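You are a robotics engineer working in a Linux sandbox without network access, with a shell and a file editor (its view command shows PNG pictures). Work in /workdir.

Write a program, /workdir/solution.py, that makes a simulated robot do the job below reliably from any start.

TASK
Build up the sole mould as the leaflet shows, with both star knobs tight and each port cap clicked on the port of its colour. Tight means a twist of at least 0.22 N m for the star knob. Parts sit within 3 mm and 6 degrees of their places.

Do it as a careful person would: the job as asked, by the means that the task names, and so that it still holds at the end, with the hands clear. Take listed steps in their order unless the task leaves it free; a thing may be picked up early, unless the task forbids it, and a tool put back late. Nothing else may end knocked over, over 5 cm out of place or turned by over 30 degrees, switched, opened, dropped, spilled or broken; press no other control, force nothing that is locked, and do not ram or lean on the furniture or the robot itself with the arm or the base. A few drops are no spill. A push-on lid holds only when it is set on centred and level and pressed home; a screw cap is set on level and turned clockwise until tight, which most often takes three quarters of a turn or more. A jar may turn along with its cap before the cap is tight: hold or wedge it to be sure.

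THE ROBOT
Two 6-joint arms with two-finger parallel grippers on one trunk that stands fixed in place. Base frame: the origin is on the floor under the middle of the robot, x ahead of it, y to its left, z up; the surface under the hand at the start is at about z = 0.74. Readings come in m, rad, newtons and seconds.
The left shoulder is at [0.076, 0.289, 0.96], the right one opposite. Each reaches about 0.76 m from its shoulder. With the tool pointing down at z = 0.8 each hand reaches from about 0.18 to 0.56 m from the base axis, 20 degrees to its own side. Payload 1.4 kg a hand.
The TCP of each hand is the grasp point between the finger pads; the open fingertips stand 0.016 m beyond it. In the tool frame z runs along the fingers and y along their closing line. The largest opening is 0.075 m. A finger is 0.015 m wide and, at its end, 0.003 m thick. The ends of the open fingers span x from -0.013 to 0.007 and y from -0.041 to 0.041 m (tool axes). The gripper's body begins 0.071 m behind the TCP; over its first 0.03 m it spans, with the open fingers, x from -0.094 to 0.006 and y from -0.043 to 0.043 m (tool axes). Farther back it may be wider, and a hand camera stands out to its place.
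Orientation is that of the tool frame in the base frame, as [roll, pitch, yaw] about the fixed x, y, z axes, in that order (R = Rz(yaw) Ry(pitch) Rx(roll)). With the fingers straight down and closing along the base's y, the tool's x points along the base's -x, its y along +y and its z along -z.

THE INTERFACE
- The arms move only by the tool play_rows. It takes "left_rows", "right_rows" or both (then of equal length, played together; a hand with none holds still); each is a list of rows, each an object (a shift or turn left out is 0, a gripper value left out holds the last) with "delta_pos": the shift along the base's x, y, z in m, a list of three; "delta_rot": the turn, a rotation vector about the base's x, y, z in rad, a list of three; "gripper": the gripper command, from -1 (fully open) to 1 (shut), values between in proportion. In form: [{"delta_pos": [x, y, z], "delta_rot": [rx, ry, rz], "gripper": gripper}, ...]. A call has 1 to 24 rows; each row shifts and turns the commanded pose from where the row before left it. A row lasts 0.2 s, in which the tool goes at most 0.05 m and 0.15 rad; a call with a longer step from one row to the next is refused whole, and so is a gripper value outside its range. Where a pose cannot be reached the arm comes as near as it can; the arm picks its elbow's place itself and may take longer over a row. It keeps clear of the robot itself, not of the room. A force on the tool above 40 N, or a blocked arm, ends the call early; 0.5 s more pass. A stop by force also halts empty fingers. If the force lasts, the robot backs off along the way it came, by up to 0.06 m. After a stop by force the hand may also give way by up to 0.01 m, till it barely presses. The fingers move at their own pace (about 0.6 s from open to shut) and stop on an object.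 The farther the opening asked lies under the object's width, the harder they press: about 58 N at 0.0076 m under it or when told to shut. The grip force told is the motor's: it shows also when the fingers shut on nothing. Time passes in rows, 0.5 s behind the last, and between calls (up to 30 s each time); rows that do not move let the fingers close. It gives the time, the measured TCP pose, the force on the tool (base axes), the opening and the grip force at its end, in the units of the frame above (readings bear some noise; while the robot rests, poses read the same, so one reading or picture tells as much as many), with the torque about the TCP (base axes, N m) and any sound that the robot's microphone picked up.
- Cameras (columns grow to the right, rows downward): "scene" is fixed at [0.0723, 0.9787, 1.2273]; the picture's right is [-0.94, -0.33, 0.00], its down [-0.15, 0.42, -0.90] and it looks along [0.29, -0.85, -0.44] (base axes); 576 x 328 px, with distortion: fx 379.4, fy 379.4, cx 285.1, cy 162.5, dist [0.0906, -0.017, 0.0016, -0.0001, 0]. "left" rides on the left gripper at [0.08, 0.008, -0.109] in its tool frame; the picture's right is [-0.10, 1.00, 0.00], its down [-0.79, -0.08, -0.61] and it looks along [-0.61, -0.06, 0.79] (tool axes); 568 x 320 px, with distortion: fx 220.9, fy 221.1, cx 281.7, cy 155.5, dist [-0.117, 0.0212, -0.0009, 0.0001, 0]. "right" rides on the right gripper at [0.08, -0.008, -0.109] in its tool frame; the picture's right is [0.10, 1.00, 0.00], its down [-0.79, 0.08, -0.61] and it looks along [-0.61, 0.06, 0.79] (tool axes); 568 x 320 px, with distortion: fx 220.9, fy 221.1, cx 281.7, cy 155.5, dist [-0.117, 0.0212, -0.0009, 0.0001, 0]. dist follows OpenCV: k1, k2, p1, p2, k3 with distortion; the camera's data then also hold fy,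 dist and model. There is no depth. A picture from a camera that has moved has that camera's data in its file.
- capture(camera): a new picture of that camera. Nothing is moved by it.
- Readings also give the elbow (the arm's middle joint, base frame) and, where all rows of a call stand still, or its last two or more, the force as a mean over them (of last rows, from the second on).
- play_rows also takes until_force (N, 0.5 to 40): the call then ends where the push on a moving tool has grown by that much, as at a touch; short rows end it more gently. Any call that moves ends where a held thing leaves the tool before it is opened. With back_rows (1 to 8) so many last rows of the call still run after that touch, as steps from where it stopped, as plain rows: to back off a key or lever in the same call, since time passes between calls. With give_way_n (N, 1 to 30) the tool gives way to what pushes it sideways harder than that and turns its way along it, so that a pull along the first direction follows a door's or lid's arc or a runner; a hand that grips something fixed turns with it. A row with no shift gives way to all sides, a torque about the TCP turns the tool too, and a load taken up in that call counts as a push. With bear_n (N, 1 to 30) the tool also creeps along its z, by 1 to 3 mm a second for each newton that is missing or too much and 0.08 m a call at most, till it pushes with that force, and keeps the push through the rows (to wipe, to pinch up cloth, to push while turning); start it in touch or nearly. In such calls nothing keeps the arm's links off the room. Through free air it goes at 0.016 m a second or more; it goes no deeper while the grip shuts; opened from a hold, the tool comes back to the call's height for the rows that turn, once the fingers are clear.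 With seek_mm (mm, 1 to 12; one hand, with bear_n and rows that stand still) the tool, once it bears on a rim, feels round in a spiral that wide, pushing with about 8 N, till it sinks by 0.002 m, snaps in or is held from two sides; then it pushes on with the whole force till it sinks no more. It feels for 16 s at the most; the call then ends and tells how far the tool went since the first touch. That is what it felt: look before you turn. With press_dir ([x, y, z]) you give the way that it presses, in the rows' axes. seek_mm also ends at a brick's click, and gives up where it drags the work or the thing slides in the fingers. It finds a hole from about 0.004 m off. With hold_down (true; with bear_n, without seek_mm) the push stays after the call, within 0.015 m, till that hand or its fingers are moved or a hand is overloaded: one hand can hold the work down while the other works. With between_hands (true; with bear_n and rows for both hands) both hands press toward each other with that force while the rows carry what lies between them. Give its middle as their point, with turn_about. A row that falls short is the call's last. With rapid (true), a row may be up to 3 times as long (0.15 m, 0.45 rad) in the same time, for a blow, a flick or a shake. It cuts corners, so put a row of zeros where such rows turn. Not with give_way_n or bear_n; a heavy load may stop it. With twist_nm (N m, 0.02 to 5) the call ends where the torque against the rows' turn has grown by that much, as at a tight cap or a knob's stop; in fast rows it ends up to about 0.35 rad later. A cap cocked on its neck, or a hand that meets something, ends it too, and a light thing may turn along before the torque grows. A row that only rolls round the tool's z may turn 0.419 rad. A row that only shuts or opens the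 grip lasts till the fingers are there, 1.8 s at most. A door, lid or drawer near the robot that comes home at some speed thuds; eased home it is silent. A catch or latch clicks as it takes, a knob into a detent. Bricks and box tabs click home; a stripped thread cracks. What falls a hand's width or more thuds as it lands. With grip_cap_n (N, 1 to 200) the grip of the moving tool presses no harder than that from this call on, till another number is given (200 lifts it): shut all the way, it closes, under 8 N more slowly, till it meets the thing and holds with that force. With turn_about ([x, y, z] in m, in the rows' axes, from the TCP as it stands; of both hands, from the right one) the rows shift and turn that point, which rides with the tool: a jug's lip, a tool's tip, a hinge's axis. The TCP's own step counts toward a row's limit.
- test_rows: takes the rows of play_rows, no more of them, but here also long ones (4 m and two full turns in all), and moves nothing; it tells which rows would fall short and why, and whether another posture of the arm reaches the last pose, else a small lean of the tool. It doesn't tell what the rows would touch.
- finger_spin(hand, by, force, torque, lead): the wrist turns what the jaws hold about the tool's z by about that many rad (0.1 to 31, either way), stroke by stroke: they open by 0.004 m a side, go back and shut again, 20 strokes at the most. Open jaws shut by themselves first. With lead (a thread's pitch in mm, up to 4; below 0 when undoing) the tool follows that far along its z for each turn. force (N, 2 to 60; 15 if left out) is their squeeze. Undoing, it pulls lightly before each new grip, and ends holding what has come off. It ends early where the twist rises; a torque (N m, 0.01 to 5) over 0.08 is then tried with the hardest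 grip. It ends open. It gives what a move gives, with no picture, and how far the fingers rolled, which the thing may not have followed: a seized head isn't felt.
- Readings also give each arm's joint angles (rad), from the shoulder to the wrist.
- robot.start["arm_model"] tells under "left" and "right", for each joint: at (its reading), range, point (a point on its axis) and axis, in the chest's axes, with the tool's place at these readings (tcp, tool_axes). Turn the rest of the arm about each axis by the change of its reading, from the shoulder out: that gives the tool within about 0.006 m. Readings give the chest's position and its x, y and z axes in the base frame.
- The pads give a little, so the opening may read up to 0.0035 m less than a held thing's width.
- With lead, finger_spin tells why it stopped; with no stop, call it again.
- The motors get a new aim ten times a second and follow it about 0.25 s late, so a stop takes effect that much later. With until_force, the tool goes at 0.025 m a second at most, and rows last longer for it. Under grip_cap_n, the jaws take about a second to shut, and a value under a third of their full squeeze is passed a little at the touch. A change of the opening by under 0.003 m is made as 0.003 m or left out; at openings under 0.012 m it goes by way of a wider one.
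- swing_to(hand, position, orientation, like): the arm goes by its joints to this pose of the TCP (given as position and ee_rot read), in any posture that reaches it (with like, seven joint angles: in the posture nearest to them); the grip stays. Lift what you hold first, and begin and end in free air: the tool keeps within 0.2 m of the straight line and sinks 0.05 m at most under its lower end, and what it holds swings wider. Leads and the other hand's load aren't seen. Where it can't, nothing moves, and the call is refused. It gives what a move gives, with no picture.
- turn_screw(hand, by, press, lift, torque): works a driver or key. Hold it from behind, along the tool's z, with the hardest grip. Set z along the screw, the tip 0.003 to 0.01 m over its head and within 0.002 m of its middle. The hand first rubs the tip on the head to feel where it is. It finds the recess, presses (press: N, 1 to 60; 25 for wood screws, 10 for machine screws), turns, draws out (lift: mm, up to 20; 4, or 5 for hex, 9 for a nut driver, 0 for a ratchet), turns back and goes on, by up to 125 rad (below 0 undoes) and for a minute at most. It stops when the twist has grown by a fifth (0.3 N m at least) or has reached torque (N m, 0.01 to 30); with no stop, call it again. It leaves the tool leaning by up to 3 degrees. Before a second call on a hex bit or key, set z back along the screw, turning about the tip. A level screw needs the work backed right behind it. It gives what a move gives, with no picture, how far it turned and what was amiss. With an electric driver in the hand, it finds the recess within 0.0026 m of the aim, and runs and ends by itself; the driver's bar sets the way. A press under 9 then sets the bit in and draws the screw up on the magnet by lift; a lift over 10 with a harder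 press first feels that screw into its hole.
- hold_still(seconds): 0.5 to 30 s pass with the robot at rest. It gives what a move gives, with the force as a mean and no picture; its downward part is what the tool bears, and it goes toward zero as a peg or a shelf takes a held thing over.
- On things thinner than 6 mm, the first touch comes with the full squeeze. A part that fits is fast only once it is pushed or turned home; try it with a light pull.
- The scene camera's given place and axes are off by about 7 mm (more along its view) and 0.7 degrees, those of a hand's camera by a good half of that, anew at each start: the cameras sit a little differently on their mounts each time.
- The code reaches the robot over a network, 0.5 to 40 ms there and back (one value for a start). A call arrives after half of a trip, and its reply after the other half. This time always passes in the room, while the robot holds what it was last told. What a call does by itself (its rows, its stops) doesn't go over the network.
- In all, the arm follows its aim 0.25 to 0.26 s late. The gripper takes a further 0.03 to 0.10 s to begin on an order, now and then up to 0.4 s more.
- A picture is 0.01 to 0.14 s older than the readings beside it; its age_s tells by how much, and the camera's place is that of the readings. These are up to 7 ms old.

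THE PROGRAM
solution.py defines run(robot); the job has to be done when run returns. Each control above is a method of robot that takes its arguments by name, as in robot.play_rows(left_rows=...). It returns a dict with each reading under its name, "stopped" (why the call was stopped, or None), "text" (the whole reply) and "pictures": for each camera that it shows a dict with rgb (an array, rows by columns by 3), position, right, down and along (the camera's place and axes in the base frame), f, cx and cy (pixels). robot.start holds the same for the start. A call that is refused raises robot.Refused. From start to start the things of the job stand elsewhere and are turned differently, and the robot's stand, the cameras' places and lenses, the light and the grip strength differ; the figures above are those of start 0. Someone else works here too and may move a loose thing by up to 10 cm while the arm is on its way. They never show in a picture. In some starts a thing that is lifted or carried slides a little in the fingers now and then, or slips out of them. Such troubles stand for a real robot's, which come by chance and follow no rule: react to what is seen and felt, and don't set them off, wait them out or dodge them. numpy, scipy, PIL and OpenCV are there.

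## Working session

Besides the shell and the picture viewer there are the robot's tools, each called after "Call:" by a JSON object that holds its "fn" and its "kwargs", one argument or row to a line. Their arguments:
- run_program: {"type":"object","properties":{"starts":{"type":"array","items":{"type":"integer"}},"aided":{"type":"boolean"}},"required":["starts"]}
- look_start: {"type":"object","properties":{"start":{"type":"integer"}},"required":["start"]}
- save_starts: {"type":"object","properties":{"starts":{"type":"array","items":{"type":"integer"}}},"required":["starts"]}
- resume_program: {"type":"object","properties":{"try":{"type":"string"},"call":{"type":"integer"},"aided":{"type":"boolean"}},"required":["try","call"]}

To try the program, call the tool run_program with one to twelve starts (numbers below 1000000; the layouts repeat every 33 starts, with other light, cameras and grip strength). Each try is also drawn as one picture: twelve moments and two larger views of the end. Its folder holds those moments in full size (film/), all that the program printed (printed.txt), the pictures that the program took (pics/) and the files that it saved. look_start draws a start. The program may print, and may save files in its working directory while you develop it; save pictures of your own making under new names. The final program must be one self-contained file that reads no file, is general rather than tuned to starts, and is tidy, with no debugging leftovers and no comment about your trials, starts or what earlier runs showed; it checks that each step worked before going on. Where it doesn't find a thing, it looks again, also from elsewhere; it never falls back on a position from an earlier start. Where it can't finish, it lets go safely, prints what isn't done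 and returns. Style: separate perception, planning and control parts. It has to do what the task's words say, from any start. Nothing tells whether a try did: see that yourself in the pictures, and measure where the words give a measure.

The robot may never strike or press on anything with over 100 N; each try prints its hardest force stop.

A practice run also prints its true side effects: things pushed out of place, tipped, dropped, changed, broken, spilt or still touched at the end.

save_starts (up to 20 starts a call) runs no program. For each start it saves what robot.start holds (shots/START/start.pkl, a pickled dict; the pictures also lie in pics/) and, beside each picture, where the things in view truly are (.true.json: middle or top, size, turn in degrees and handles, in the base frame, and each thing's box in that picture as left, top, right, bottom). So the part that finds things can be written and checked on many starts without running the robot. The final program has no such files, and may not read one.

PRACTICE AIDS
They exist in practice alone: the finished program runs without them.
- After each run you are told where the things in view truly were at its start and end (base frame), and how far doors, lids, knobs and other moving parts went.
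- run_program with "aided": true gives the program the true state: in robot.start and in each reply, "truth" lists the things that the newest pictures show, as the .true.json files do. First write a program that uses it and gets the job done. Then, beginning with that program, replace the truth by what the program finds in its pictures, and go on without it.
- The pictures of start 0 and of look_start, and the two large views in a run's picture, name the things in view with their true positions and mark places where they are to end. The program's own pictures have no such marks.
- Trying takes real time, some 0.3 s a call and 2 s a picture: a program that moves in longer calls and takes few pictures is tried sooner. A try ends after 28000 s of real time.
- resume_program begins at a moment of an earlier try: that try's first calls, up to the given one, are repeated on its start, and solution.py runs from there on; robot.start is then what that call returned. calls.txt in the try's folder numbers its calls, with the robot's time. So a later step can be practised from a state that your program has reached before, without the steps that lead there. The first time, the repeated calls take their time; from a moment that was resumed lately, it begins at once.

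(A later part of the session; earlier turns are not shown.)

```bash
cd /workdir && cat src/a_geometry.py src/b_robot.py
```

```text
"""Builds up the sole mould with two arms and their hand cameras.

The file has five parts: geometry, models (robot and mould), perception, planning and control,
followed by the job itself. Lengths are metres unless multiplied by MM; poses are 4x4 matrices.
"""
import contextlib
import copy
import functools
import itertools
from collections import defaultdict, namedtuple

import cv2
import numpy as np
from scipy.interpolate import CubicSpline
from scipy.spatial import ConvexHull
from scipy.spatial.transform import Rotation

MM = 1e-3
DEG = np.pi / 180
HANDS = ('left', 'right')
TABLE = 0.74


class Trouble(Exception):
    """A step did not work out."""


# ======================================================================================
# Geometry
# ======================================================================================

def pose(rotation=np.eye(3), position=(0, 0, 0)):
    T = np.eye(4)
    T[:3, :3], T[:3, 3] = rotation, position
    return T


def shift(x=0., y=0., z=0.):
    return pose(position=(x, y, z))


def turn(axis, angle):
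    """Rotation about the x (0), y (1) or z (2) axis."""
    T, i, j = np.eye(4), (axis + 1) % 3, (axis + 2) % 3
    T[i, i] = T[j, j] = np.cos(angle)
    T[j, i], T[i, j] = np.sin(angle), -np.sin(angle)
    return T


def flat(x, y, z, yaw):
    return shift(x, y, z) @ turn(2, yaw)


def yaw_of(T):
    return np.arctan2(T[1, 0], T[0, 0])


def lean_of(T):
    """Angle between a frame's z axis and the vertical."""
    return np.arccos(np.clip(T[2, 2], -1, 1))


def inv(T):
    return pose(T[:3, :3].T, -T[:3, :3].T @ T[:3, 3])


def apply(T, points):
    return np.asarray(points, float) @ T[:3, :3].T + T[:3, 3]


def from_twist(v):
    return pose(cv2.Rodrigues(np.array(v[3:], float))[0], v[:3])


def to_twist(T):
    return np.r_[T[:3, 3], Rotation.from_matrix(T[:3, :3]).as_rotvec()]


def adjoint(T):
    """Carries a twist (shift, turn) from frame T into T's parent frame."""
    R, (x, y, z) = T[:3, :3], T[:3, 3]
    A = np.zeros((6, 6))
    A[:3, :3] = A[3:, 3:] = R
    A[:3, 3:] = np.array([[0, -z, y], [z, 0, -x], [-y, x, 0]]) @ R
    return A


def difference(goal, T):
    """Shift and rotation vector, both in the parent's axes, that take T to goal."""
    return np.r_[goal[:3, 3] - T[:3, 3], to_twist(goal @ inv(T))[3:]]


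def displaced(T, step):
    """The inverse of difference()."""
    return pose(from_twist(step)[:3, :3] @ T[:3, :3], T[:3, 3] + step[:3])


def spread(mm, degrees):
    """Covariance of a twist from standard deviations, one or three of each kind."""
    return np.diag(np.r_[np.ones(3) * mm * MM, np.ones(3) * degrees * DEG] ** 2)


def unit(v):
    return v / (np.linalg.norm(v, axis=-1, keepdims=True) + 1e-12)


def norm(v):
    return np.linalg.norm(v, axis=-1)


def circle(x, y, radius, n=16):
    a = np.arange(n) * 2 * np.pi / n
    return np.c_[x + radius * np.cos(a), y + radius * np.sin(a)]


def box(x0, x1, y0, y1):
    return np.array([(x0, y0), (x1, y0), (x1, y1), (x0, y1)], float)


def along(points, step, closed=True):
    """Points about one step apart on a polyline, with their tangents."""
    points = np.asarray(points, float)
    ends = np.roll(points, -1, 0) if closed else points[1:]
    samples = [(a + (b - a) * (k + .5) / n, unit(b - a)) for a, b in zip(points, ends)
               for n in [max(1, round(norm(b - a) / step))] for k in range(n)]
    return np.array([s[0] for s in samples]), np.array([s[1] for s in samples])


class Solids:
    """A union of convex solids, each given as planes n.x + d <= 0."""

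    def __init__(self, pieces):
        self.pieces = list(pieces)
        self.planes = np.vstack(self.pieces) if self.pieces else np.array([[0, 0, 1, 1e3]])
        self.firsts = np.cumsum([0] + [len(p) for p in self.pieces[:-1]])

    def __add__(self, other):
        return Solids(self.pieces + other.pieces)

    def placed(self, T, grown=0.):
        return Solids(p @ inv(T) - (0, 0, 0, grown) for p in self.pieces)

    def distance(self, points):
        """A lower bound of each point's distance; negative inside."""
        heights = points @ self.planes[:, :3].T + self.planes[:, 3]
        return np.maximum.reduceat(heights, self.firsts, axis=-1).min(-1)

    def hide(self, points, eye):
        """Whether the straight way from each point to the eye passes through a solid."""
        here = points @ self.planes[:, :3].T + self.planes[:, 3]
        rate = self.planes @ np.r_[eye, 1] - here + 1e-12
        crossing = -here / rate
        enters = np.maximum.reduceat(np.where(rate < 0, crossing, 0), self.firsts, axis=1)
        leaves = np.minimum.reduceat(np.where(rate > 0, crossing, 1), self.firsts, axis=1)
        return (np.maximum(enters, 0) < np.minimum(leaves, 1)).any(1)


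def hull(points):
    """The planes of the convex hull of some points."""
    return np.unique(ConvexHull(points).equations.round(7), axis=0)


# ======================================================================================
# Models
# ======================================================================================

class Shape:
    """A rigid body: solids for clearance and occlusion, edges for fitting. Built in mm."""

    def __init__(self):
        self.solids = Solids([])
        self.corners = []
        self.edges = np.zeros((0, 13))      # point, tangent, both face normals, crease shows
        self.barrels = []                   # x, y, radius, bottom, top of round sides

    def solid(self, corners):
        self.corners.append(np.array(corners) * MM)
        self.solids += Solids([hull(self.corners[-1])])
        return self

    def edge(self, points, tangents, one, other, crease):
        n = len(points)
        faces = [np.broadcast_to(f, (n, 3)) for f in (one, other)]
        self.edges = np.vstack([self.edges, np.c_[points * MM, tangents, *faces, np.full(n, crease)]])
        return self

    def rim(self, outline, z, step, up=1, crease=True, closed=True):
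        """The edge of a level face; the outline runs anticlockwise round the material."""
        points, tangents = along(np.c_[outline, np.full(len(outline), z)], step, closed)
        return self.edge(points, tangents, (0, 0, up), np.cross(tangents, (0, 0, 1)), crease)

    def hole(self, x, y, radius, z, up=1):
        return self.rim(circle(x, y, radius * 1.035, 12)[::-1], z, 99, up)

    def block(self, outline, bottom, top):
        return self.solid([(*p, z) for p in outline for z in (bottom, top)])

    def prism(self, outline, bottom, top, step, crease=True):
        self.rim(outline, top, step, 1, crease).rim(outline, bottom, step, -1, crease)
        return self.block(outline, bottom, top)

    def cylinder(self, radius, bottom, top, lower=(0, 0), upper=(0, 0), x=0, y=0):
        """A cylinder whose ends may be chamfered, each by a width and a height."""
        profile = [(0, bottom), (radius - lower[0], bottom), (radius, bottom + lower[1]),
                   (radius, top - upper[1]), (radius - upper[0], top), (0, top)]
        profile = np.array(list(dict.fromkeys(profile)), float)
        normals, ring = unit(np.diff(profile, axis=0))[:, ::-1] * (1, -1), circle(0, 0, 1, 8 + 2 * int(radius))
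        for (r, z), *faces in zip(profile[1:-1], normals, normals[1:]):
            self.edge(np.c_[r * ring + (x, y), z + 0 * ring[:, 0]], np.c_[ring[:, ::-1] * (-1, 1), 0 * ring[:, 0]],
                      *(np.c_[out * ring, up + 0 * ring[:, 0]] for out, up in faces), False)
        self.barrels.append(np.array([x, y, radius, bottom + lower[1], top - upper[1]]) * MM)
        return self.solid([(*p, z) for r, z in profile[1:-1] for p in circle(x, y, r, 10)])

    def outline(self, eye):
        """Points and tangents of the edges that an eye, given in the body's frame, can see."""
        e = self.edges
        one, other = (((eye - e[:, :3]) * e[:, k:k + 3]).sum(1) > 0 for k in (6, 9))
        rows = [e[(one != other) | (one & other & (e[:, 12] > 0)), :6]]
        for x, y, radius, bottom, top in self.barrels:
            away = eye[:2] - (x, y)
            if norm(away) > 1.5 * radius:
                n = max(1, int((top - bottom) / (3 * MM)))
                for side in (-1, 1):
                    a = np.arctan2(away[1], away[0]) + side * np.arccos(radius / norm(away))
                    rows.append([(x + radius * np.cos(a), y + radius * np.sin(a),
                                  bottom + (top - bottom) * (k + .5) / n, 0, 0, 1) for k in range(n)])
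        rows = np.vstack(rows)
        rows = rows[~self.solids.placed(np.eye(4), -0.5 * MM).hide(rows[:, :3], eye)]
        return rows[:, :3], rows[:, 3:]


# Sections of a finger in the tool frame: z, back x, front x, thickness (mm).
FINGER = np.array([(15.7, -4.4, 6.5, 2.8), (8.2, -11.4, 6.9, 4.2), (0, -18.4, 7, 5.5), (-10, -27, 7, 7.6),
                   (-20, -37, 7.3, 10.7), (-32, -49, 7.3, 15.9), (-45, -63, 7, 21.7), (-57, -97, 7, 24.4),
                   (-71, -97, 7, 24.4)])
PALM = box(-94, 8, -50, 50), -105, -66
OPEN = 75 * MM


def gripper_shape(width):
    """Fingers and palm at an opening, with the finger edges that the hand's camera sees."""
    shape, half = Shape(), width / MM / 2
    for side in (-1, 1):
        for a, b in ((0, 3), (3, 6), (6, 7), (7, 8)):
            shape.solid([(x, side * (half + t), z) for z, back, front, thick in FINGER[[a, b]]
                         for x in (back, front) for t in (0, thick)])
        outer = [(6.9, 3.1, 14), (6.8, 4.6, 6), (7.2, 5.8, -2), (6.5, 7.6, -10), (7.4, 10.7, -20),
                 (7.3, 15.9, -32), (7, 21.7, -45)]
        inner = [(2.7, 0, 15.8), (-4.4, 0, 15.7), (-11.4, 0, 8.2), (-18.4, 0, -.1), (-24.1, 0, -11.4)]
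        for line in (outer, inner, [(6.8, .6, 15.4), (6.9, 2.5, 15.4)]):
            points = (np.array(line) + (0, half, 0)) * (1, side, 1)
            shape.edge(*along(points, 3, False), (1, 0, 0), (1, 0, 0), True)
    return shape.block(*PALM)


@functools.lru_cache(32)
def gripper_skin(width):
    """Points on the fingers, the palm, the wrist and the camera, dense enough to test clearance with."""
    points, body = [], box(-97, 10, -46, 46)
    for z in (15.7, 12, 8, 4, 0, -5, -10, -16, -23, -30, -37, -45, -51, -57, -68):
        back, front, thick = (np.interp(-z, -FINGER[:, 0], FINGER[:, k]) for k in (1, 2, 3))
        corners = [(back, 0), (front, 0), (front, thick), (back, thick * (1 if z < -50 else .6))]
        section = np.vstack([corners, along(corners, 14)[0]]) + (0, width / MM / 2)
        points += [(x, side * y, z) for x, y in section for side in (-1, 1)]
    points += [(x, y, -66) for x in np.linspace(-98, 10, 10) for y in np.linspace(-45, 45, 9)]
    points += [(*p, z) for p in np.vstack([body, along(body, 16)[0]]) for z in (-85, -105)]
    points += [(*p, z) for p in circle(-44, 0, 40, 14) for z in (-130, -160, -190)]
    points += [(x, y, z) for x, z in ((72, -112), (80, -106), (89, -100), (97, -109), (105, -120), (86, -136), (50, -116),
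                                      (30, -116)) for y in (-22, -11, 0, 11, 22)]
    return np.array(points) * MM


class Linkage:
    """The nominal kinematics of one arm, in six joint angles."""
    AXES = (2, 1, 1, 1, 0, 2)
    LINKS = [shift(), shift(.02), shift(z=.264), shift(-.06, 0, .245), shift(z=.0741), shift()]
    TOOL = shift(.0444, 0, .1662)
    MASSES = ((1, (0, 0, .13), 1.2), (2, (-.05, 0, .13), 1.), (3, (0, 0, .04), .45),
              (4, (0, 0, .02), .4), (5, (0, 0, .07), .7))
    LOW = np.array([-1.9, -1.1, .58, -1.5, -1.3, -2.02])
    HIGH = np.array([1.9, 2., 2.85, 1.5, 1.3, 2.02])
    EASE = np.array([.3, .3, .5, .1, .3, .15])
    STRAIN = np.array([1, 1, 6, 1, 1, 1])
    BENT = .85      # the elbow's angle that leaves room for the arm's sag

    def __init__(self, hand, chest):
        self.origin = np.array(chest) + (.06, .3 if hand == 'left' else -.3, 0)

    def frames(self, q):
        """The frame of every joint, then that of the tool."""
        frames = [shift(*self.origin)]
        for link, axis, angle in zip(self.LINKS, self.AXES, q):
            frames.append(frames[-1] @ link @ turn(axis, angle))
        return frames[1:] + [frames[-1] @ self.TOOL]

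    def twists(self, frames):
        """What each joint's turning does, as columns in the base frame."""
        axes = np.array([F[:3, a] for F, a in zip(frames, self.AXES)])
        return np.c_[np.cross([F[:3, 3] for F in frames[:6]], axes), axes].T

    def gravity(self, q, load):
        """The joint torques that the arm's weight and a load at the TCP cause."""
        frames = self.frames(q)
        twists, torque = self.twists(frames), np.zeros(6)
        for k, centre, mass in self.MASSES + ((6, (0, 0, 0), load),):
            x, y, _ = apply(frames[k], centre)
            torque[:k + 1] += np.array([0, 0, -1, -y, x, 0]) @ twists[:, :k + 1] * 9.81 * mass
        return torque

    def angles(self, T):
        """Joint angles for one tool pose or a stack of them, limits aside; NaN out of reach."""
        R = T[..., :3, :3]
        x, y, z = np.moveaxis(T[..., :3, 3] - R @ self.TOOL[:3, 3] - self.origin, -1, 0)
        q0 = np.arctan2(y, x)
        radial = np.cos(q0)[..., None] * R[..., 0, :] + np.sin(q0)[..., None] * R[..., 1, :]
        across = np.cos(q0)[..., None] * R[..., 1, :] - np.sin(q0)[..., None] * R[..., 0, :]
        pitch = np.arctan2(radial[..., 2], R[..., 2, 2]) % (2 * np.pi)
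        upper, fore, wrist = self.LINKS[2][2, 3], self.LINKS[3][:3, 3], self.LINKS[4][2, 3]
        out = np.hypot(x, y) - self.LINKS[1][0, 3] - wrist * np.sin(pitch)
        up = z - wrist * np.cos(pitch)
        c = (out ** 2 + up ** 2 - upper ** 2 - fore @ fore) / (2 * upper * norm(fore))
        bend = np.arccos(np.where(abs(c) <= 1, c, np.nan))
        q1 = np.arctan2(out, up) - np.arctan2(norm(fore) * np.sin(bend), upper + norm(fore) * c)
        q2 = bend - np.arctan2(fore[0], fore[2])
        return np.stack([q0, q1, q2, pitch - q1 - q2, -np.arcsin(np.clip(across[..., 2], -1, 1)),
                         np.arctan2(across[..., 0], across[..., 1])], -1)

    def strain(self, q):
        """A cost for postures near a joint's limit or near full stretch; infinite beyond."""
        room = np.minimum(q - self.LOW, self.HIGH - q)
        cost = np.maximum(1 - room / self.EASE, 0) ** 2 @ self.STRAIN
        return np.where((room > 0).all(-1), cost, np.inf)

    def raised(self, q, lift):
        """A posture with the tool that much higher, drawn in and tilted where the arm needs it."""
        *_, wrist, _, _, T = self.frames(q)
        inward = unit((self.origin + (.22, 0, 0) - wrist[:3, 3]) * (1, 1, 0))
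        for pull in np.arange(0, .2, .005):
            higher = self.angles(shift(*inward * pull) @ shift(z=lift) @ T)
            if higher[2] > min(q[2], self.BENT) - 1e-6:
                return np.clip(higher, np.minimum(self.LOW, q), np.maximum(self.HIGH, q))
        return q


def tool_pose(position, yaw=0., tilt=0., roll=0.):
    """Fingers down, the camera towards the robot at yaw 0; tilt points them away from the camera."""
    return flat(*position, yaw) @ turn(1, np.pi - tilt) @ turn(0, roll)


PLATFORM = Shape().block(box(-150, 161, -460, 460), 800, 862).block(box(-150, 115, -365, 365), 862, 1060)
```

```bash
cd /workdir && cat src/c_mould.py src/g_control.py
```

```text
BASE_HEIGHT, BOARD_HEIGHT = 22, 8
SOLE = np.array([(26.9, 28.8), (15.2, 27.4), (3.5, 25.7), (-8.2, 23.9), (-20, 22.9), (-31.8, 22.7), (-43.6, 22.3),
                 (-55.4, 21.1), (-66.3, 16.8), (-73.6, 7.8), (-74.8, -3.9), (-69.5, -14.2), (-59.4, -20.2),
                 (-47.8, -22.2), (-36, -22.9), (-24.2, -23.7), (-12.4, -24.7), (-.7, -26), (11.1, -27.6),
                 (22.8, -28.6), (34.6, -28.2), (46.3, -26.1), (57.3, -21.8), (66.7, -14.8), (73.3, -5),
                 (75.5, 6.5), (71.3, 17.3), (61.8, 24.1), (50.5, 27.4), (38.7, 28.8)])
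PIN_HOLES = [(x, y) for x in (-80, 80) for y in (-42, 42)]
STUDS = [(-113, 0), (113, 0)]
PORTS = {'red': (-118, -56), 'blue': (118, -56)}
DOWELS = [(-62, 0), (-40, 0), (-18, 0), (12, 0), (34, 3), (60, 3)]
RACK_PINS, RACK_SPRUE, RACK_HEIGHT = [(115, y) for y in (100, 58, 16, -26)], (115, -85), 14


def smooth(outline, n):
    spline = CubicSpline(np.arange(len(outline) + 1), np.vstack([outline, outline[:1]]), bc_type='periodic')
    return spline(np.arange(n) * len(outline) / n)


def base_shape():
    """The mould base; its origin is the middle of its top, x runs from heel to toe."""
    shape = Shape().prism(box(-135, 135, -75, 75), -20, 0, 6, crease=False).rim(smooth(SOLE, 90), .3, 99)
    for x, y in PIN_HOLES:
        shape.hole(x, y, 5.33, 0)
    for x, y in PORTS.values():
        shape.rim(circle(x, y, 13.72), .45, 99).block(circle(x, y, 4.8, 8), 0, 14)
    for x, y in STUDS:
        shape.block(circle(x, y, 4.3, 8), 0, 48)
    for x, y in DOWELS:
        shape.block(circle(x, y, 3.3, 6), 0, 9)
    return shape


def board_shape(depth, width):
    return Shape().prism(box(-depth / 2, depth / 2, -width / 2, width / 2), -BOARD_HEIGHT, 0, 8, crease=False)


def sole_outline(grown):
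    points = smooth(SOLE, 400)
    return points + grown * unit(np.roll(points, -1, 0) - np.roll(points, 1, 0))[:, ::-1] * (1, -1)


def sole_side(side):
    """One long side of the inserts' outline, from heel to toe."""
    points = sole_outline(-.2)
    points = np.roll(points, -points[:, 0].argmin(), 0)
    tip = points[:, 0].argmax()
    return points[:tip + 1] if side < 0 else np.vstack([points[tip:], points[:1]])[::-1]


def resampled(line, step):
    lengths = np.r_[0, np.cumsum(norm(np.diff(line, axis=0)))]
    at = np.linspace(0, lengths[-1], max(2, round(lengths[-1] / step) + 1))
    return np.c_[np.interp(at, lengths, line[:, 0]), np.interp(at, lengths, line[:, 1])]


def insert_shape(x0, x1, holes):
    """The piece of the sole between two cuts, centred between them."""
    sides = [sole_side(side) for side in (-1, 1)]
    sides = [np.c_[x, np.interp(x, *s.T)] for s in sides for x in [np.linspace(max(x0, s[0, 0]), min(x1, s[-1, 0]), 300)]]
    middle = np.array([(x0 + x1) / 2, 0])
    fine, coarse = (np.vstack([resampled(sides[0], step), resampled(sides[1], step)[::-1]]) - middle for step in (3, 14))
    fine = fine[norm(fine - np.roll(fine, 1, 0)) > .1]
    shape = Shape().rim(fine, 12, 3).rim(fine, 0, 3, -1).block(coarse, 0, 12)
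    for x, y, radius in holes:
        shape.hole(x - middle[0], y, radius, 12).hole(x - middle[0], y, radius, 0, -1)
    return shape


def ring_shape(side):
    """The side ring on the base's -y or +y side; its origin lies midway between its holes."""
    points = sole_outline(1.1)
    points = np.roll(points, -np.argmax(points[:, 1] * side < 0), 0)
    curve = resampled(points[points[:, 1] * side > .25], 4)[::-1]
    outline = np.vstack([curve, np.array([(94.9, .25), (94.9, 54.87), (-94.9, 54.87), (-94.9, .25)]) * side]) - (0, 42 * side)
    shape = Shape().rim(outline, 24, 4).rim(outline, 0, 8, -1)
    steps = np.vstack([(-95 * side, .25 * side), resampled(curve, 16), (95 * side, .25 * side)]) - (0, 42 * side)
    for a, b in zip(steps, steps[1:]):
        shape.block([a, b, (b[0], 13 * side), (a[0], 13 * side)], 0, 24)
    for x in (-80, 80):
        shape.hole(x, 0, 5.5, 24)
    return shape


def plate_shape():
    """The core plate; its origin is the middle of the face that rests on the rings."""
    half = np.array([(95, -55), (95, -15), (127, -15), (127, 15), (95, 15), (95, 55)])
    shape = Shape().rim(np.vstack([half, -half]), 8, 6).rim(np.vstack([half, -half]), 0, 12, -1)
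    shape.block(box(-95, 95, -55, 55), 0, 8).block(box(-127, 127, -15, 15), 0, 8).block(SOLE[::3] * .9, -8, 0)
    for x, y, radius in [(*p, 5.5) for p in PIN_HOLES] + [(*p, 4.6) for p in STUDS] + [(50, 0, 6.3)]:
        shape.hole(x, y, radius, 8)
    shape.prism(box(-39.5, 21, -7.7, 7.7), 21.2, 35, 3, crease=False)
    return shape.block(box(-39, -29, -5, 5), 8, 21).block(box(9, 19, -5, 5), 8, 21)


def knob_shape():
    shape, arc = Shape().cylinder(9, 0, 11, (.5, .5)), np.linspace(-75, 75, 6) * DEG
    centres = circle(0, 0, 10, 5)
    outline = np.array([c + 8.15 * np.array([np.cos(k * 72 * DEG + a), np.sin(k * 72 * DEG + a)])
                        for k, c in enumerate(centres) for a in arc])
    shape.rim(outline, 24.4, 99, 1, False).rim(outline, 11.6, 99, -1, False)
    for centre in centres:
        shape.barrels.append(np.r_[centre, 8, 11.6, 24.4] * MM)
        shape.block(circle(*centre, 8, 8), 11, 25)
    return shape.block(centres, 11, 25).hole(0, 0, 4, 0, -1)


def leaflet_shape():
    """The leaflet on its stand, as steps; its origin is the middle of its lower edge."""
    shape = Shape()
    for k in range(15):
        shape.block(box(10 * k - 4, 170, -216, 216), 0, 20 * k + 22)
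    return shape


class Kind:
    """What the parts of one kind have in common.

    symmetry: how many turns about its z axis look alike (0: round). rests: the pitches, in degrees,
    at which it can lie on a level surface. grips: across which faces it is held, as middle, axis of the
    closing line, and width. leeway: how far it may lean when it is let go and still right itself.
    props: how high above the surface it may lie. ends: the heights of the end with a spot in its middle and of
    the plain end, and a radius outside that spot. painted: which of its solids have the paint.
    """

    def __init__(self, shape, paint, symmetry, rests, grips, mass=0., leeway=0, props=(0,), ends=None, slotted=False,
                 painted=slice(None), bore=0):
        self.shape, self.paint, self.symmetry, self.mass = shape, paint, symmetry, mass
        self.leeway, self.props, self.ends, self.slotted = leeway * DEG, np.array(props) * MM, ends, slotted
        self.rests, self.bore = np.array(rests) * DEG, bore * MM
        lines = {'x': turn(2, np.pi / 2), 'y': np.eye(4), 'z': turn(0, np.pi / 2)}
        self.grips = [(shift(*np.array(middle) * MM) @ lines[axis], width * MM) for middle, axis, width in grips]
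        self.corners = np.vstack(shape.corners)
        self.middle = (self.corners.min(0) + self.corners.max(0)) / 2
        self.radius = norm(self.corners - self.middle).max()
        self.body = np.vstack([.7 * corners + .3 * corners.mean(0) for corners in shape.corners[painted]])

    def accepts(self, find, margin=0.):
        return find.paint > .4 and find.share > (.78 if self.paint == 'metal' else .48) + margin

    def resting(self, x, y, level, yaw, pitch):
        """Its pose when it lies with its middle over a point."""
        R = turn(2, yaw) @ turn(1, -pitch)
        middle = apply(R, self.middle)
        return shift(x - middle[0], y - middle[1], level - apply(R, self.corners)[:, 2].min()) @ R

    def yaws(self, pitch, step):
        """The turns about the vertical that look different at that pitch."""
        repeats = self.symmetry if abs(np.sin(pitch)) < .1 else 1
        return np.arange(0, 2 * np.pi / repeats - 1e-6, step) if repeats else [0.]


def round_grips(width, heights, length=None):
    """Grips across a round part at some heights, and from end to end."""
    return [((0, 0, z), 'y', width) for z in heights] + ([((0, 0, length / 2), 'z', length)] if length else [])


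def cap_kind(colour):
    shape = Shape().cylinder(8.85, 0, 23.2, upper=(.6, .6)).hole(0, 0, 4.85, 0, -1)
    return Kind(shape, colour, 0, (0, 90, 180), round_grips(17.7, (13, 17), 23.2), leeway=18, ends=(0, 23.2, 6.8))


KINDS = {
    'heel': Kind(insert_shape(-76.5, -28.5, [(-62, 0, 3.4), (-40, 0, 3.4)]), 'metal', 1, (0,),
                 [((9, 0, 7), 'y', 44.5), ((.7, -1, 7), 'x', 46.5)], slotted=True),
    'waist': Kind(insert_shape(-27.5, 21.5, [(-18, 0, 3.4), (-3, 0, 7.35), (12, 0, 3.4)]), 'metal', 1, (0,),
                  [((0, -.3, 7), 'y', 52), ((0, 0, 7), 'x', 49)], slotted=True, bore=24),
    'toe': Kind(insert_shape(22.5, 76.5, [(34, 3, 3.4), (60, 3, 3.4)]), 'metal', 1, (0,),
                [((-13, .4, 7), 'y', 57), ((-.6, 4, 7), 'x', 52.8)], slotted=True),
    'vent': Kind(Shape().cylinder(6.95, 0, 13.2, (1, 1), (.5, .5)).rim(circle(0, 0, 3.6, 10), 13.2, 99), 'brass', 0, (0, 90, 180),
                 round_grips(13.8, (4, 7, 10), 13.2), leeway=22, ends=(13.2, 0, 5.2)),
    'pin': Kind(Shape().cylinder(5, 0, 58, (1.3, 2), (1.5, 3)), 'steel', 0, (0, 90), round_grips(10, (34, 44), 58)),
    'outer ring': Kind(ring_shape(-1), 'metal', 1, (0,), [((0, 1.7, 19), 'y', 29.5)], mass=.45),
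    'inner ring': Kind(ring_shape(1), 'metal', 1, (0,), [((0, -2, 19), 'y', 30)], mass=.45),
    'plate': Kind(plate_shape(), 'metal', 1, (0,), [((0, 0, 28), 'y', 15.6), ((-9.2, 0, 28), 'x', 60.5)],
                  mass=.6, painted=slice(2), props=(5, 0)),
    'sprue': Kind(Shape().cylinder(5.9, 0, 8, (1.8, 1.8)).cylinder(12, 8, 22).hole(0, 0, 7, 22), 'brass', 0, (0, 50, 90, 180),
                  round_grips(24, (12, 15)) + [((4, 0, 11), 'z', 22)], leeway=8, bore=16),
    'collar': Kind(Shape().cylinder(11.9, 0, 8).hole(0, 0, 4.65, 8).hole(0, 0, 4.65, 0, -1), 'slate', 0, (0, 90),
                   round_grips(24, (5, 6)) + [((8, 0, 4), 'z', 8)], leeway=30, bore=14),
    'knob': Kind(knob_shape(), 'black', 5, (0, 58, 90, 180), [((.95, 0, 18), 'x', 34.1), ((2, 0, 18), 'y', 35), ((3, 0, 12.5), 'z', 25)],
                 leeway=12, painted=slice(1, None)),
    'red cap': cap_kind('red'),
    'blue cap': cap_kind('blue'),
}
LEAFLET = leaflet_shape()
LANDMARKS = {
    'base': base_shape(),
    'parts board': board_shape(300, 260).block(box(99.5, 131.5, -120, 120), 0, RACK_HEIGHT),
    'plates board': board_shape(310, 270),
}

# The leaflet's steps: the kind of part and its seat on the base, then heights above that seat: where the part
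# first touches, below which it is past all rims, and where it is let go.
class Step(namedtuple('Step', 'kind seat entry engaged release')):
    @property
    def fastened(self):
        return self.kind == 'knob' or self.kind.endswith('cap')

    @property
    def hover(self):
        return self.entry + 22 * MM

    @property
    def play(self):
        return 3.5 * MM if self.kind.endswith('cap') else 2.5 * MM if self.fastened else 2.2 * MM


STEPS = [Step(kind, shift(*np.array(seat) * MM), *np.array(heights) * MM) for kind, seat, heights in [
    ('heel', (-52.5, 0, 0), (9, 4, 0)),
    ('waist', (-3, 0, 0), (12, 4.5, 0)),
    ('toe', (49.5, 0, 0), (12, 4.5, 0)),
    ('vent', (-3, 0, 0), (12, 9.5, 6.5)),
    *[('pin', (*hole, -16), (16, 9, 0)) for hole in PIN_HOLES],
    ('outer ring', (0, -42, 0), (42, 33, 0)),
    ('inner ring', (0, 42, 0), (42, 33, 0)),
    ('plate', (0, 0, 24), (24, 20, 0)),
    ('sprue', (50, 0, 24), (8, 4, 0)),
    *[('collar', (*stud, 32), (16, 10, 0)) for stud in STUDS],
    *[('knob', (*stud, 40), (8, 5, 0)) for stud in STUDS],
    *[(colour + ' cap', (*port, 0), (14, 10, 0)) for colour, port in PORTS.items()]]]


# ======================================================================================
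# Control
# ======================================================================================

class Blocked(Trouble):
    """A move through free air was stopped."""


def read_pose(reply, hand):
    return pose(Rotation.from_euler('xyz', reply[hand + '_ee_rot']).as_matrix(), reply[hand + '_position'])


def picture_pose(picture):
    left, _, right = np.linalg.svd(np.array([picture['right'], picture['down'], picture['along']], float).T)
    return pose(left @ right, picture['position'])


class Arm:
    """Moves one arm in the calibrated frame.

    In free air, rows are worked out from the readings, which takes up the sag. In touch with the work
    the joints serve as springs: the arm keeps count of its aim, and the aim's lead over the readings
    both sets and tells the forces.
    """
    STIFFNESS = np.array([80., 80., 80., 10., 10., 10.])     # N m per rad
    STIR = 3.       # N

    def __init__(self, robot, hand, calibration):
        self.robot, self.hand, self.calibration = robot, hand, calibration
        self.linkage, self.reply = calibration.linkages[hand], robot.start
        self.load, self.held_width, self.aim, self.snapped = 0., None, None, False

    def note(self, *words):
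        self.robot.note(*words)

    @property
    def posture(self):
        return self.linkage.angles(read_pose(self.reply, self.hand))

    @property
    def tool(self):
        return self.calibration.tool(self.hand, self.posture, self.load)

    @property
    def width(self):
        return self.reply[self.hand + '_grip_width']

    @property
    def holds(self):
        return self.held_width is not None

    def posture_for(self, T):
        q = self.calibration.angles(self.hand, T, self.load)
        if not np.isfinite(q).all():
            raise Trouble(f'out of reach for the {self.hand} arm')
        return q

    def play(self, steps, opening=None, **options):
        """Plays steps (shift, rotation vector) as rows. Tells why it stopped early, if it did."""
        rows = [{'delta_pos': (step[:3] / count).tolist(), 'delta_rot': (step[3:] / count).tolist()} for step in steps
                for count in [1 + int(max(norm(step[:3]) / .049, norm(step[3:]) / .148))] for _ in range(count)]
        if opening is not None:
            rows[0]['gripper'] = float(1 - 2 * min(opening, OPEN) / OPEN)
        for first in range(0, len(rows), 24):
            try:
                self.reply = self.robot.play_rows(**{self.hand + '_rows': rows[first:first + 24]}, **options)
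            except self.robot.Refused as refusal:
                raise Trouble(f'a move was refused: {refusal}') from refusal
            self.snapped |= any(sound in self.reply['text'].partition('heard:')[2] for sound in ('snap', 'click'))
            if self.reply['stopped']:
                self.aim = None
            self.check_hold()
            if self.reply['stopped']:
                return self.reply['stopped']
        return None

    def check_hold(self):
        if self.holds and (self.width < 2 * MM or 'left the tool' in (self.reply['stopped'] or '')):
            self.hold(None)
            raise Trouble('the part has slipped out')
        if self.holds and self.width < self.held_width - 5 * MM:
            self.hold(self.load)
            raise Trouble('the part has turned in the fingers')

    # ---- in free air -----------------------------------------------------------------------

    def follow(self, postures, pace=1., opening=None):
        """Goes along straight lines in joint space through some postures."""
        postures, self.aim = [self.posture, *postures], None
        fine = np.vstack([np.linspace(a, b, 2 + int(norm(b - a) / .05))[:-1] for a, b in zip(postures, postures[1:])] + [postures[-1]])
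        moves = np.array(self.steps_between(fine))
        times = np.r_[0, np.cumsum(np.maximum(norm(moves[:, :3]) / .046, norm(moves[:, 3:]) / .14) / pace + 1e-9)]
        at = np.linspace(0, times[-1], 2 + int(times[-1]))
        stopped = self.play(self.steps_between(np.array([np.interp(at, times, column) for column in fine.T]).T), opening)
        if stopped:
            raise Blocked(f'the {self.hand} arm was stopped: {stopped}')

    def steps_between(self, postures):
        poses = [self.linkage.frames(q)[-1] for q in postures]
        return [difference(b, a) for a, b in zip(poses, poses[1:])]

    def lift(self, height):
        self.follow([self.linkage.raised(self.posture, height)], .3)

    def line(self, T, stride=15 * MM):
        """Goes straight to a pose."""
        self.aim = None
        self.bear(T, stride=stride)
        self.aim = None

    def settle(self, T, tolerance=.5 * MM, tries=3):
        """Corrects the tool's place until it is near a pose; its height matters less. Gives the miss that is left."""
        misses = [np.inf, np.inf]
        for _ in range(tries + 1):
            miss = difference(T, self.tool)
            misses.append(norm(miss[:3] * (1, 1, .3)))
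            stuck = misses[-1] > max(4 * MM, .8 * misses[-3])
            if misses[-1] < tolerance and norm(miss[3:]) < tolerance / .07 or stuck or len(misses) > tries + 2:
                break
            self.line(displaced(self.tool, .75 * miss))
        return misses[-1]

    # ---- in touch ----------------------------------------------------------------------------

    def wound(self, T, force, at=None):
        """The aim that holds the tool at a pose while it exerts a force at a point."""
        q = self.posture_for(T)
        twists = self.linkage.twists(self.calibration.true_frames(self.hand, q, 0))
        return q + np.r_[force, np.cross(T[:3, 3] if at is None else at, force)] @ twists / self.STIFFNESS

    def bear(self, T, push=0., at=None, stride=3 * MM):
        """Moves the aim to a pose, and beyond it for a push; the push counts from when the arm was last free."""
        start, self.aim = self.posture if self.aim is None else self.aim, self.wound(T, (0, 0, -push), at)
        step, = self.steps_between([start, self.aim])
        count = 1 + int(max(norm(step[:3]) / stride, norm(step[3:]) / min(.08, 10 * stride)))
        return self.play([step / count] * count)

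    def lower(self, T, at, force, floor=-np.inf):
        """Lowers the tool towards a pose, or to a floor above it. Gives the height that is left, measured at a point.

        While it sticks it pushes harder, up to the force that a function allows at that height.
        """
        point, push = apply(inv(T), at), 0
        height = apply(self.tool, point)[2] - at[2]
        while height > floor + MM:
            stopped = self.bear(shift(z=max(height - 7 * MM, floor - MM, -3 * MM)) @ T, push, at)
            before, height = height, apply(self.tool, point)[2] - at[2]
            self.note(f'    lower {push:.0f} N', show(difference(self.tool @ shift(*point), T @ shift(*point))), stopped or self.exerts(at)[2].round(1))
            if stopped or before - height < MM and push >= force(height):
                break
            push += (2 + push / 4) * (before - height < MM)
        return height

    def stir(self, T, at, bias):
        """Lowers the tool to a pose while it pushes this way and that, so that no rim holds the work up.

        The pushes act at a point and lean towards a bias, which is the last of them. Where it sticks, it bears down harder.
        """
        point, ways = apply(inv(T), at), np.c_[circle(0, 0, self.STIR, 8)[[0, 4, 2, 6, 1, 5, 3, 7]], np.zeros(8)]
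        height, stalls = apply(self.tool, point)[2] - at[2], 0
        while height > MM and stalls < 4:
            drops, push = np.maximum(height - np.linspace(2, 10, len(ways)) * MM, -3 * MM), (0, 0, -2 * stalls)
            self.wind([self.wound(shift(z=z) @ T, bias + way + push, at + (0, 0, height)) for z, way in zip(drops, ways)])
            before, height = height, apply(self.tool, point)[2] - at[2]
            stalls += before - height < 2.5 * MM
            self.note('    stir', show(difference(self.tool @ shift(*point), T @ shift(*point))), self.aim is not None and self.exerts(at)[:3].round(1))
        self.wind([self.wound(shift(z=height + z) @ T, force, at) for z, force in ((0, 1.5 * bias), (-2 * MM, bias), (-2 * MM, 0 * bias))])

    def wind(self, aims):
        """Moves the aim through some postures, and dwells at each."""
        aims = [self.posture if self.aim is None else self.aim, *aims]
        self.aim = aims[-1]
        fine = [q for a, b in zip(aims, aims[1:]) for q in [*np.linspace(a, b, 3 + int(norm(b - a) / .2))[1:], b]]
        return self.play(self.steps_between([aims[0], *fine]))

    def sweep(self, poses, push=0., **options):
        """Moves the aim through some poses, one for each row."""
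        aims = [self.posture if self.aim is None else self.aim] + [self.wound(T, (0, 0, -push)) for T in poses]
        self.aim = aims[-1]
        return self.play(self.steps_between(aims), **options)

    def twist(self, poses, torque):
        """Turns about the vertical through some poses until the torque has grown by so much. Gives the angle, and whether it has."""
        before, way = yaw_of(self.tool), np.sign(difference(poses[0], self.tool)[5])
        stopped = self.sweep(poses, 1., twist_nm=torque)
        return (way * (yaw_of(self.tool) - before) + .5) % (2 * np.pi) - .5, 'torque' in (stopped or '')

    def is_held_down(self):
        """Whether the tool stays where it is under a light pull."""
        self.bear(self.tool)
        T = self.tool
        self.bear(shift(z=6 * MM) @ T, -2.)
        risen = self.tool[2, 3] - T[2, 3]
        self.note('    pull', risen * 1e3, self.exerts(T[:3, 3])[2], self.reply[self.hand + '_wrist_force'])
        self.bear(T)
        return risen < 3.5 * MM

    def exerts(self, at):
        """The force that the tool exerts, and its moment about a point."""
        twists = self.linkage.twists(self.calibration.true_frames(self.hand, self.posture, 0))
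        return np.linalg.solve((adjoint(shift(*-at)) @ twists).T, self.STIFFNESS * (self.aim - self.posture))

    # ---- fingers and camera --------------------------------------------------------------------

    def hold(self, mass):
        """Takes note of a part of that mass between the fingers, or of none."""
        self.held_width, self.load, self.aim = None if mass is None else self.width, mass or 0., None

    def open(self, width=OPEN):
        self.hold(None)
        self.play([np.zeros(6)], width)

    def close(self, force=60):
        self.play([np.zeros(6)], 0., grip_cap_n=force)
        return self.width

    def come_to_rest(self):
        """Waits until the readings stand still; the arm may still be moving when a call returns."""
        for k in range(8):
            before = self.tool
            self.play([np.zeros(6)])
            if norm(difference(self.tool, before) * (1, 1, 1, .15, .15, .15)) < .5 * MM:
                break
        if k > 1:
            self.note('      waited', k)

    def look(self):
        self.come_to_rest()
        picture = self.robot.capture(camera=self.hand)['pictures'][self.hand]
        return View(picture, self.hand, self.posture, self.width, self.load)
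```

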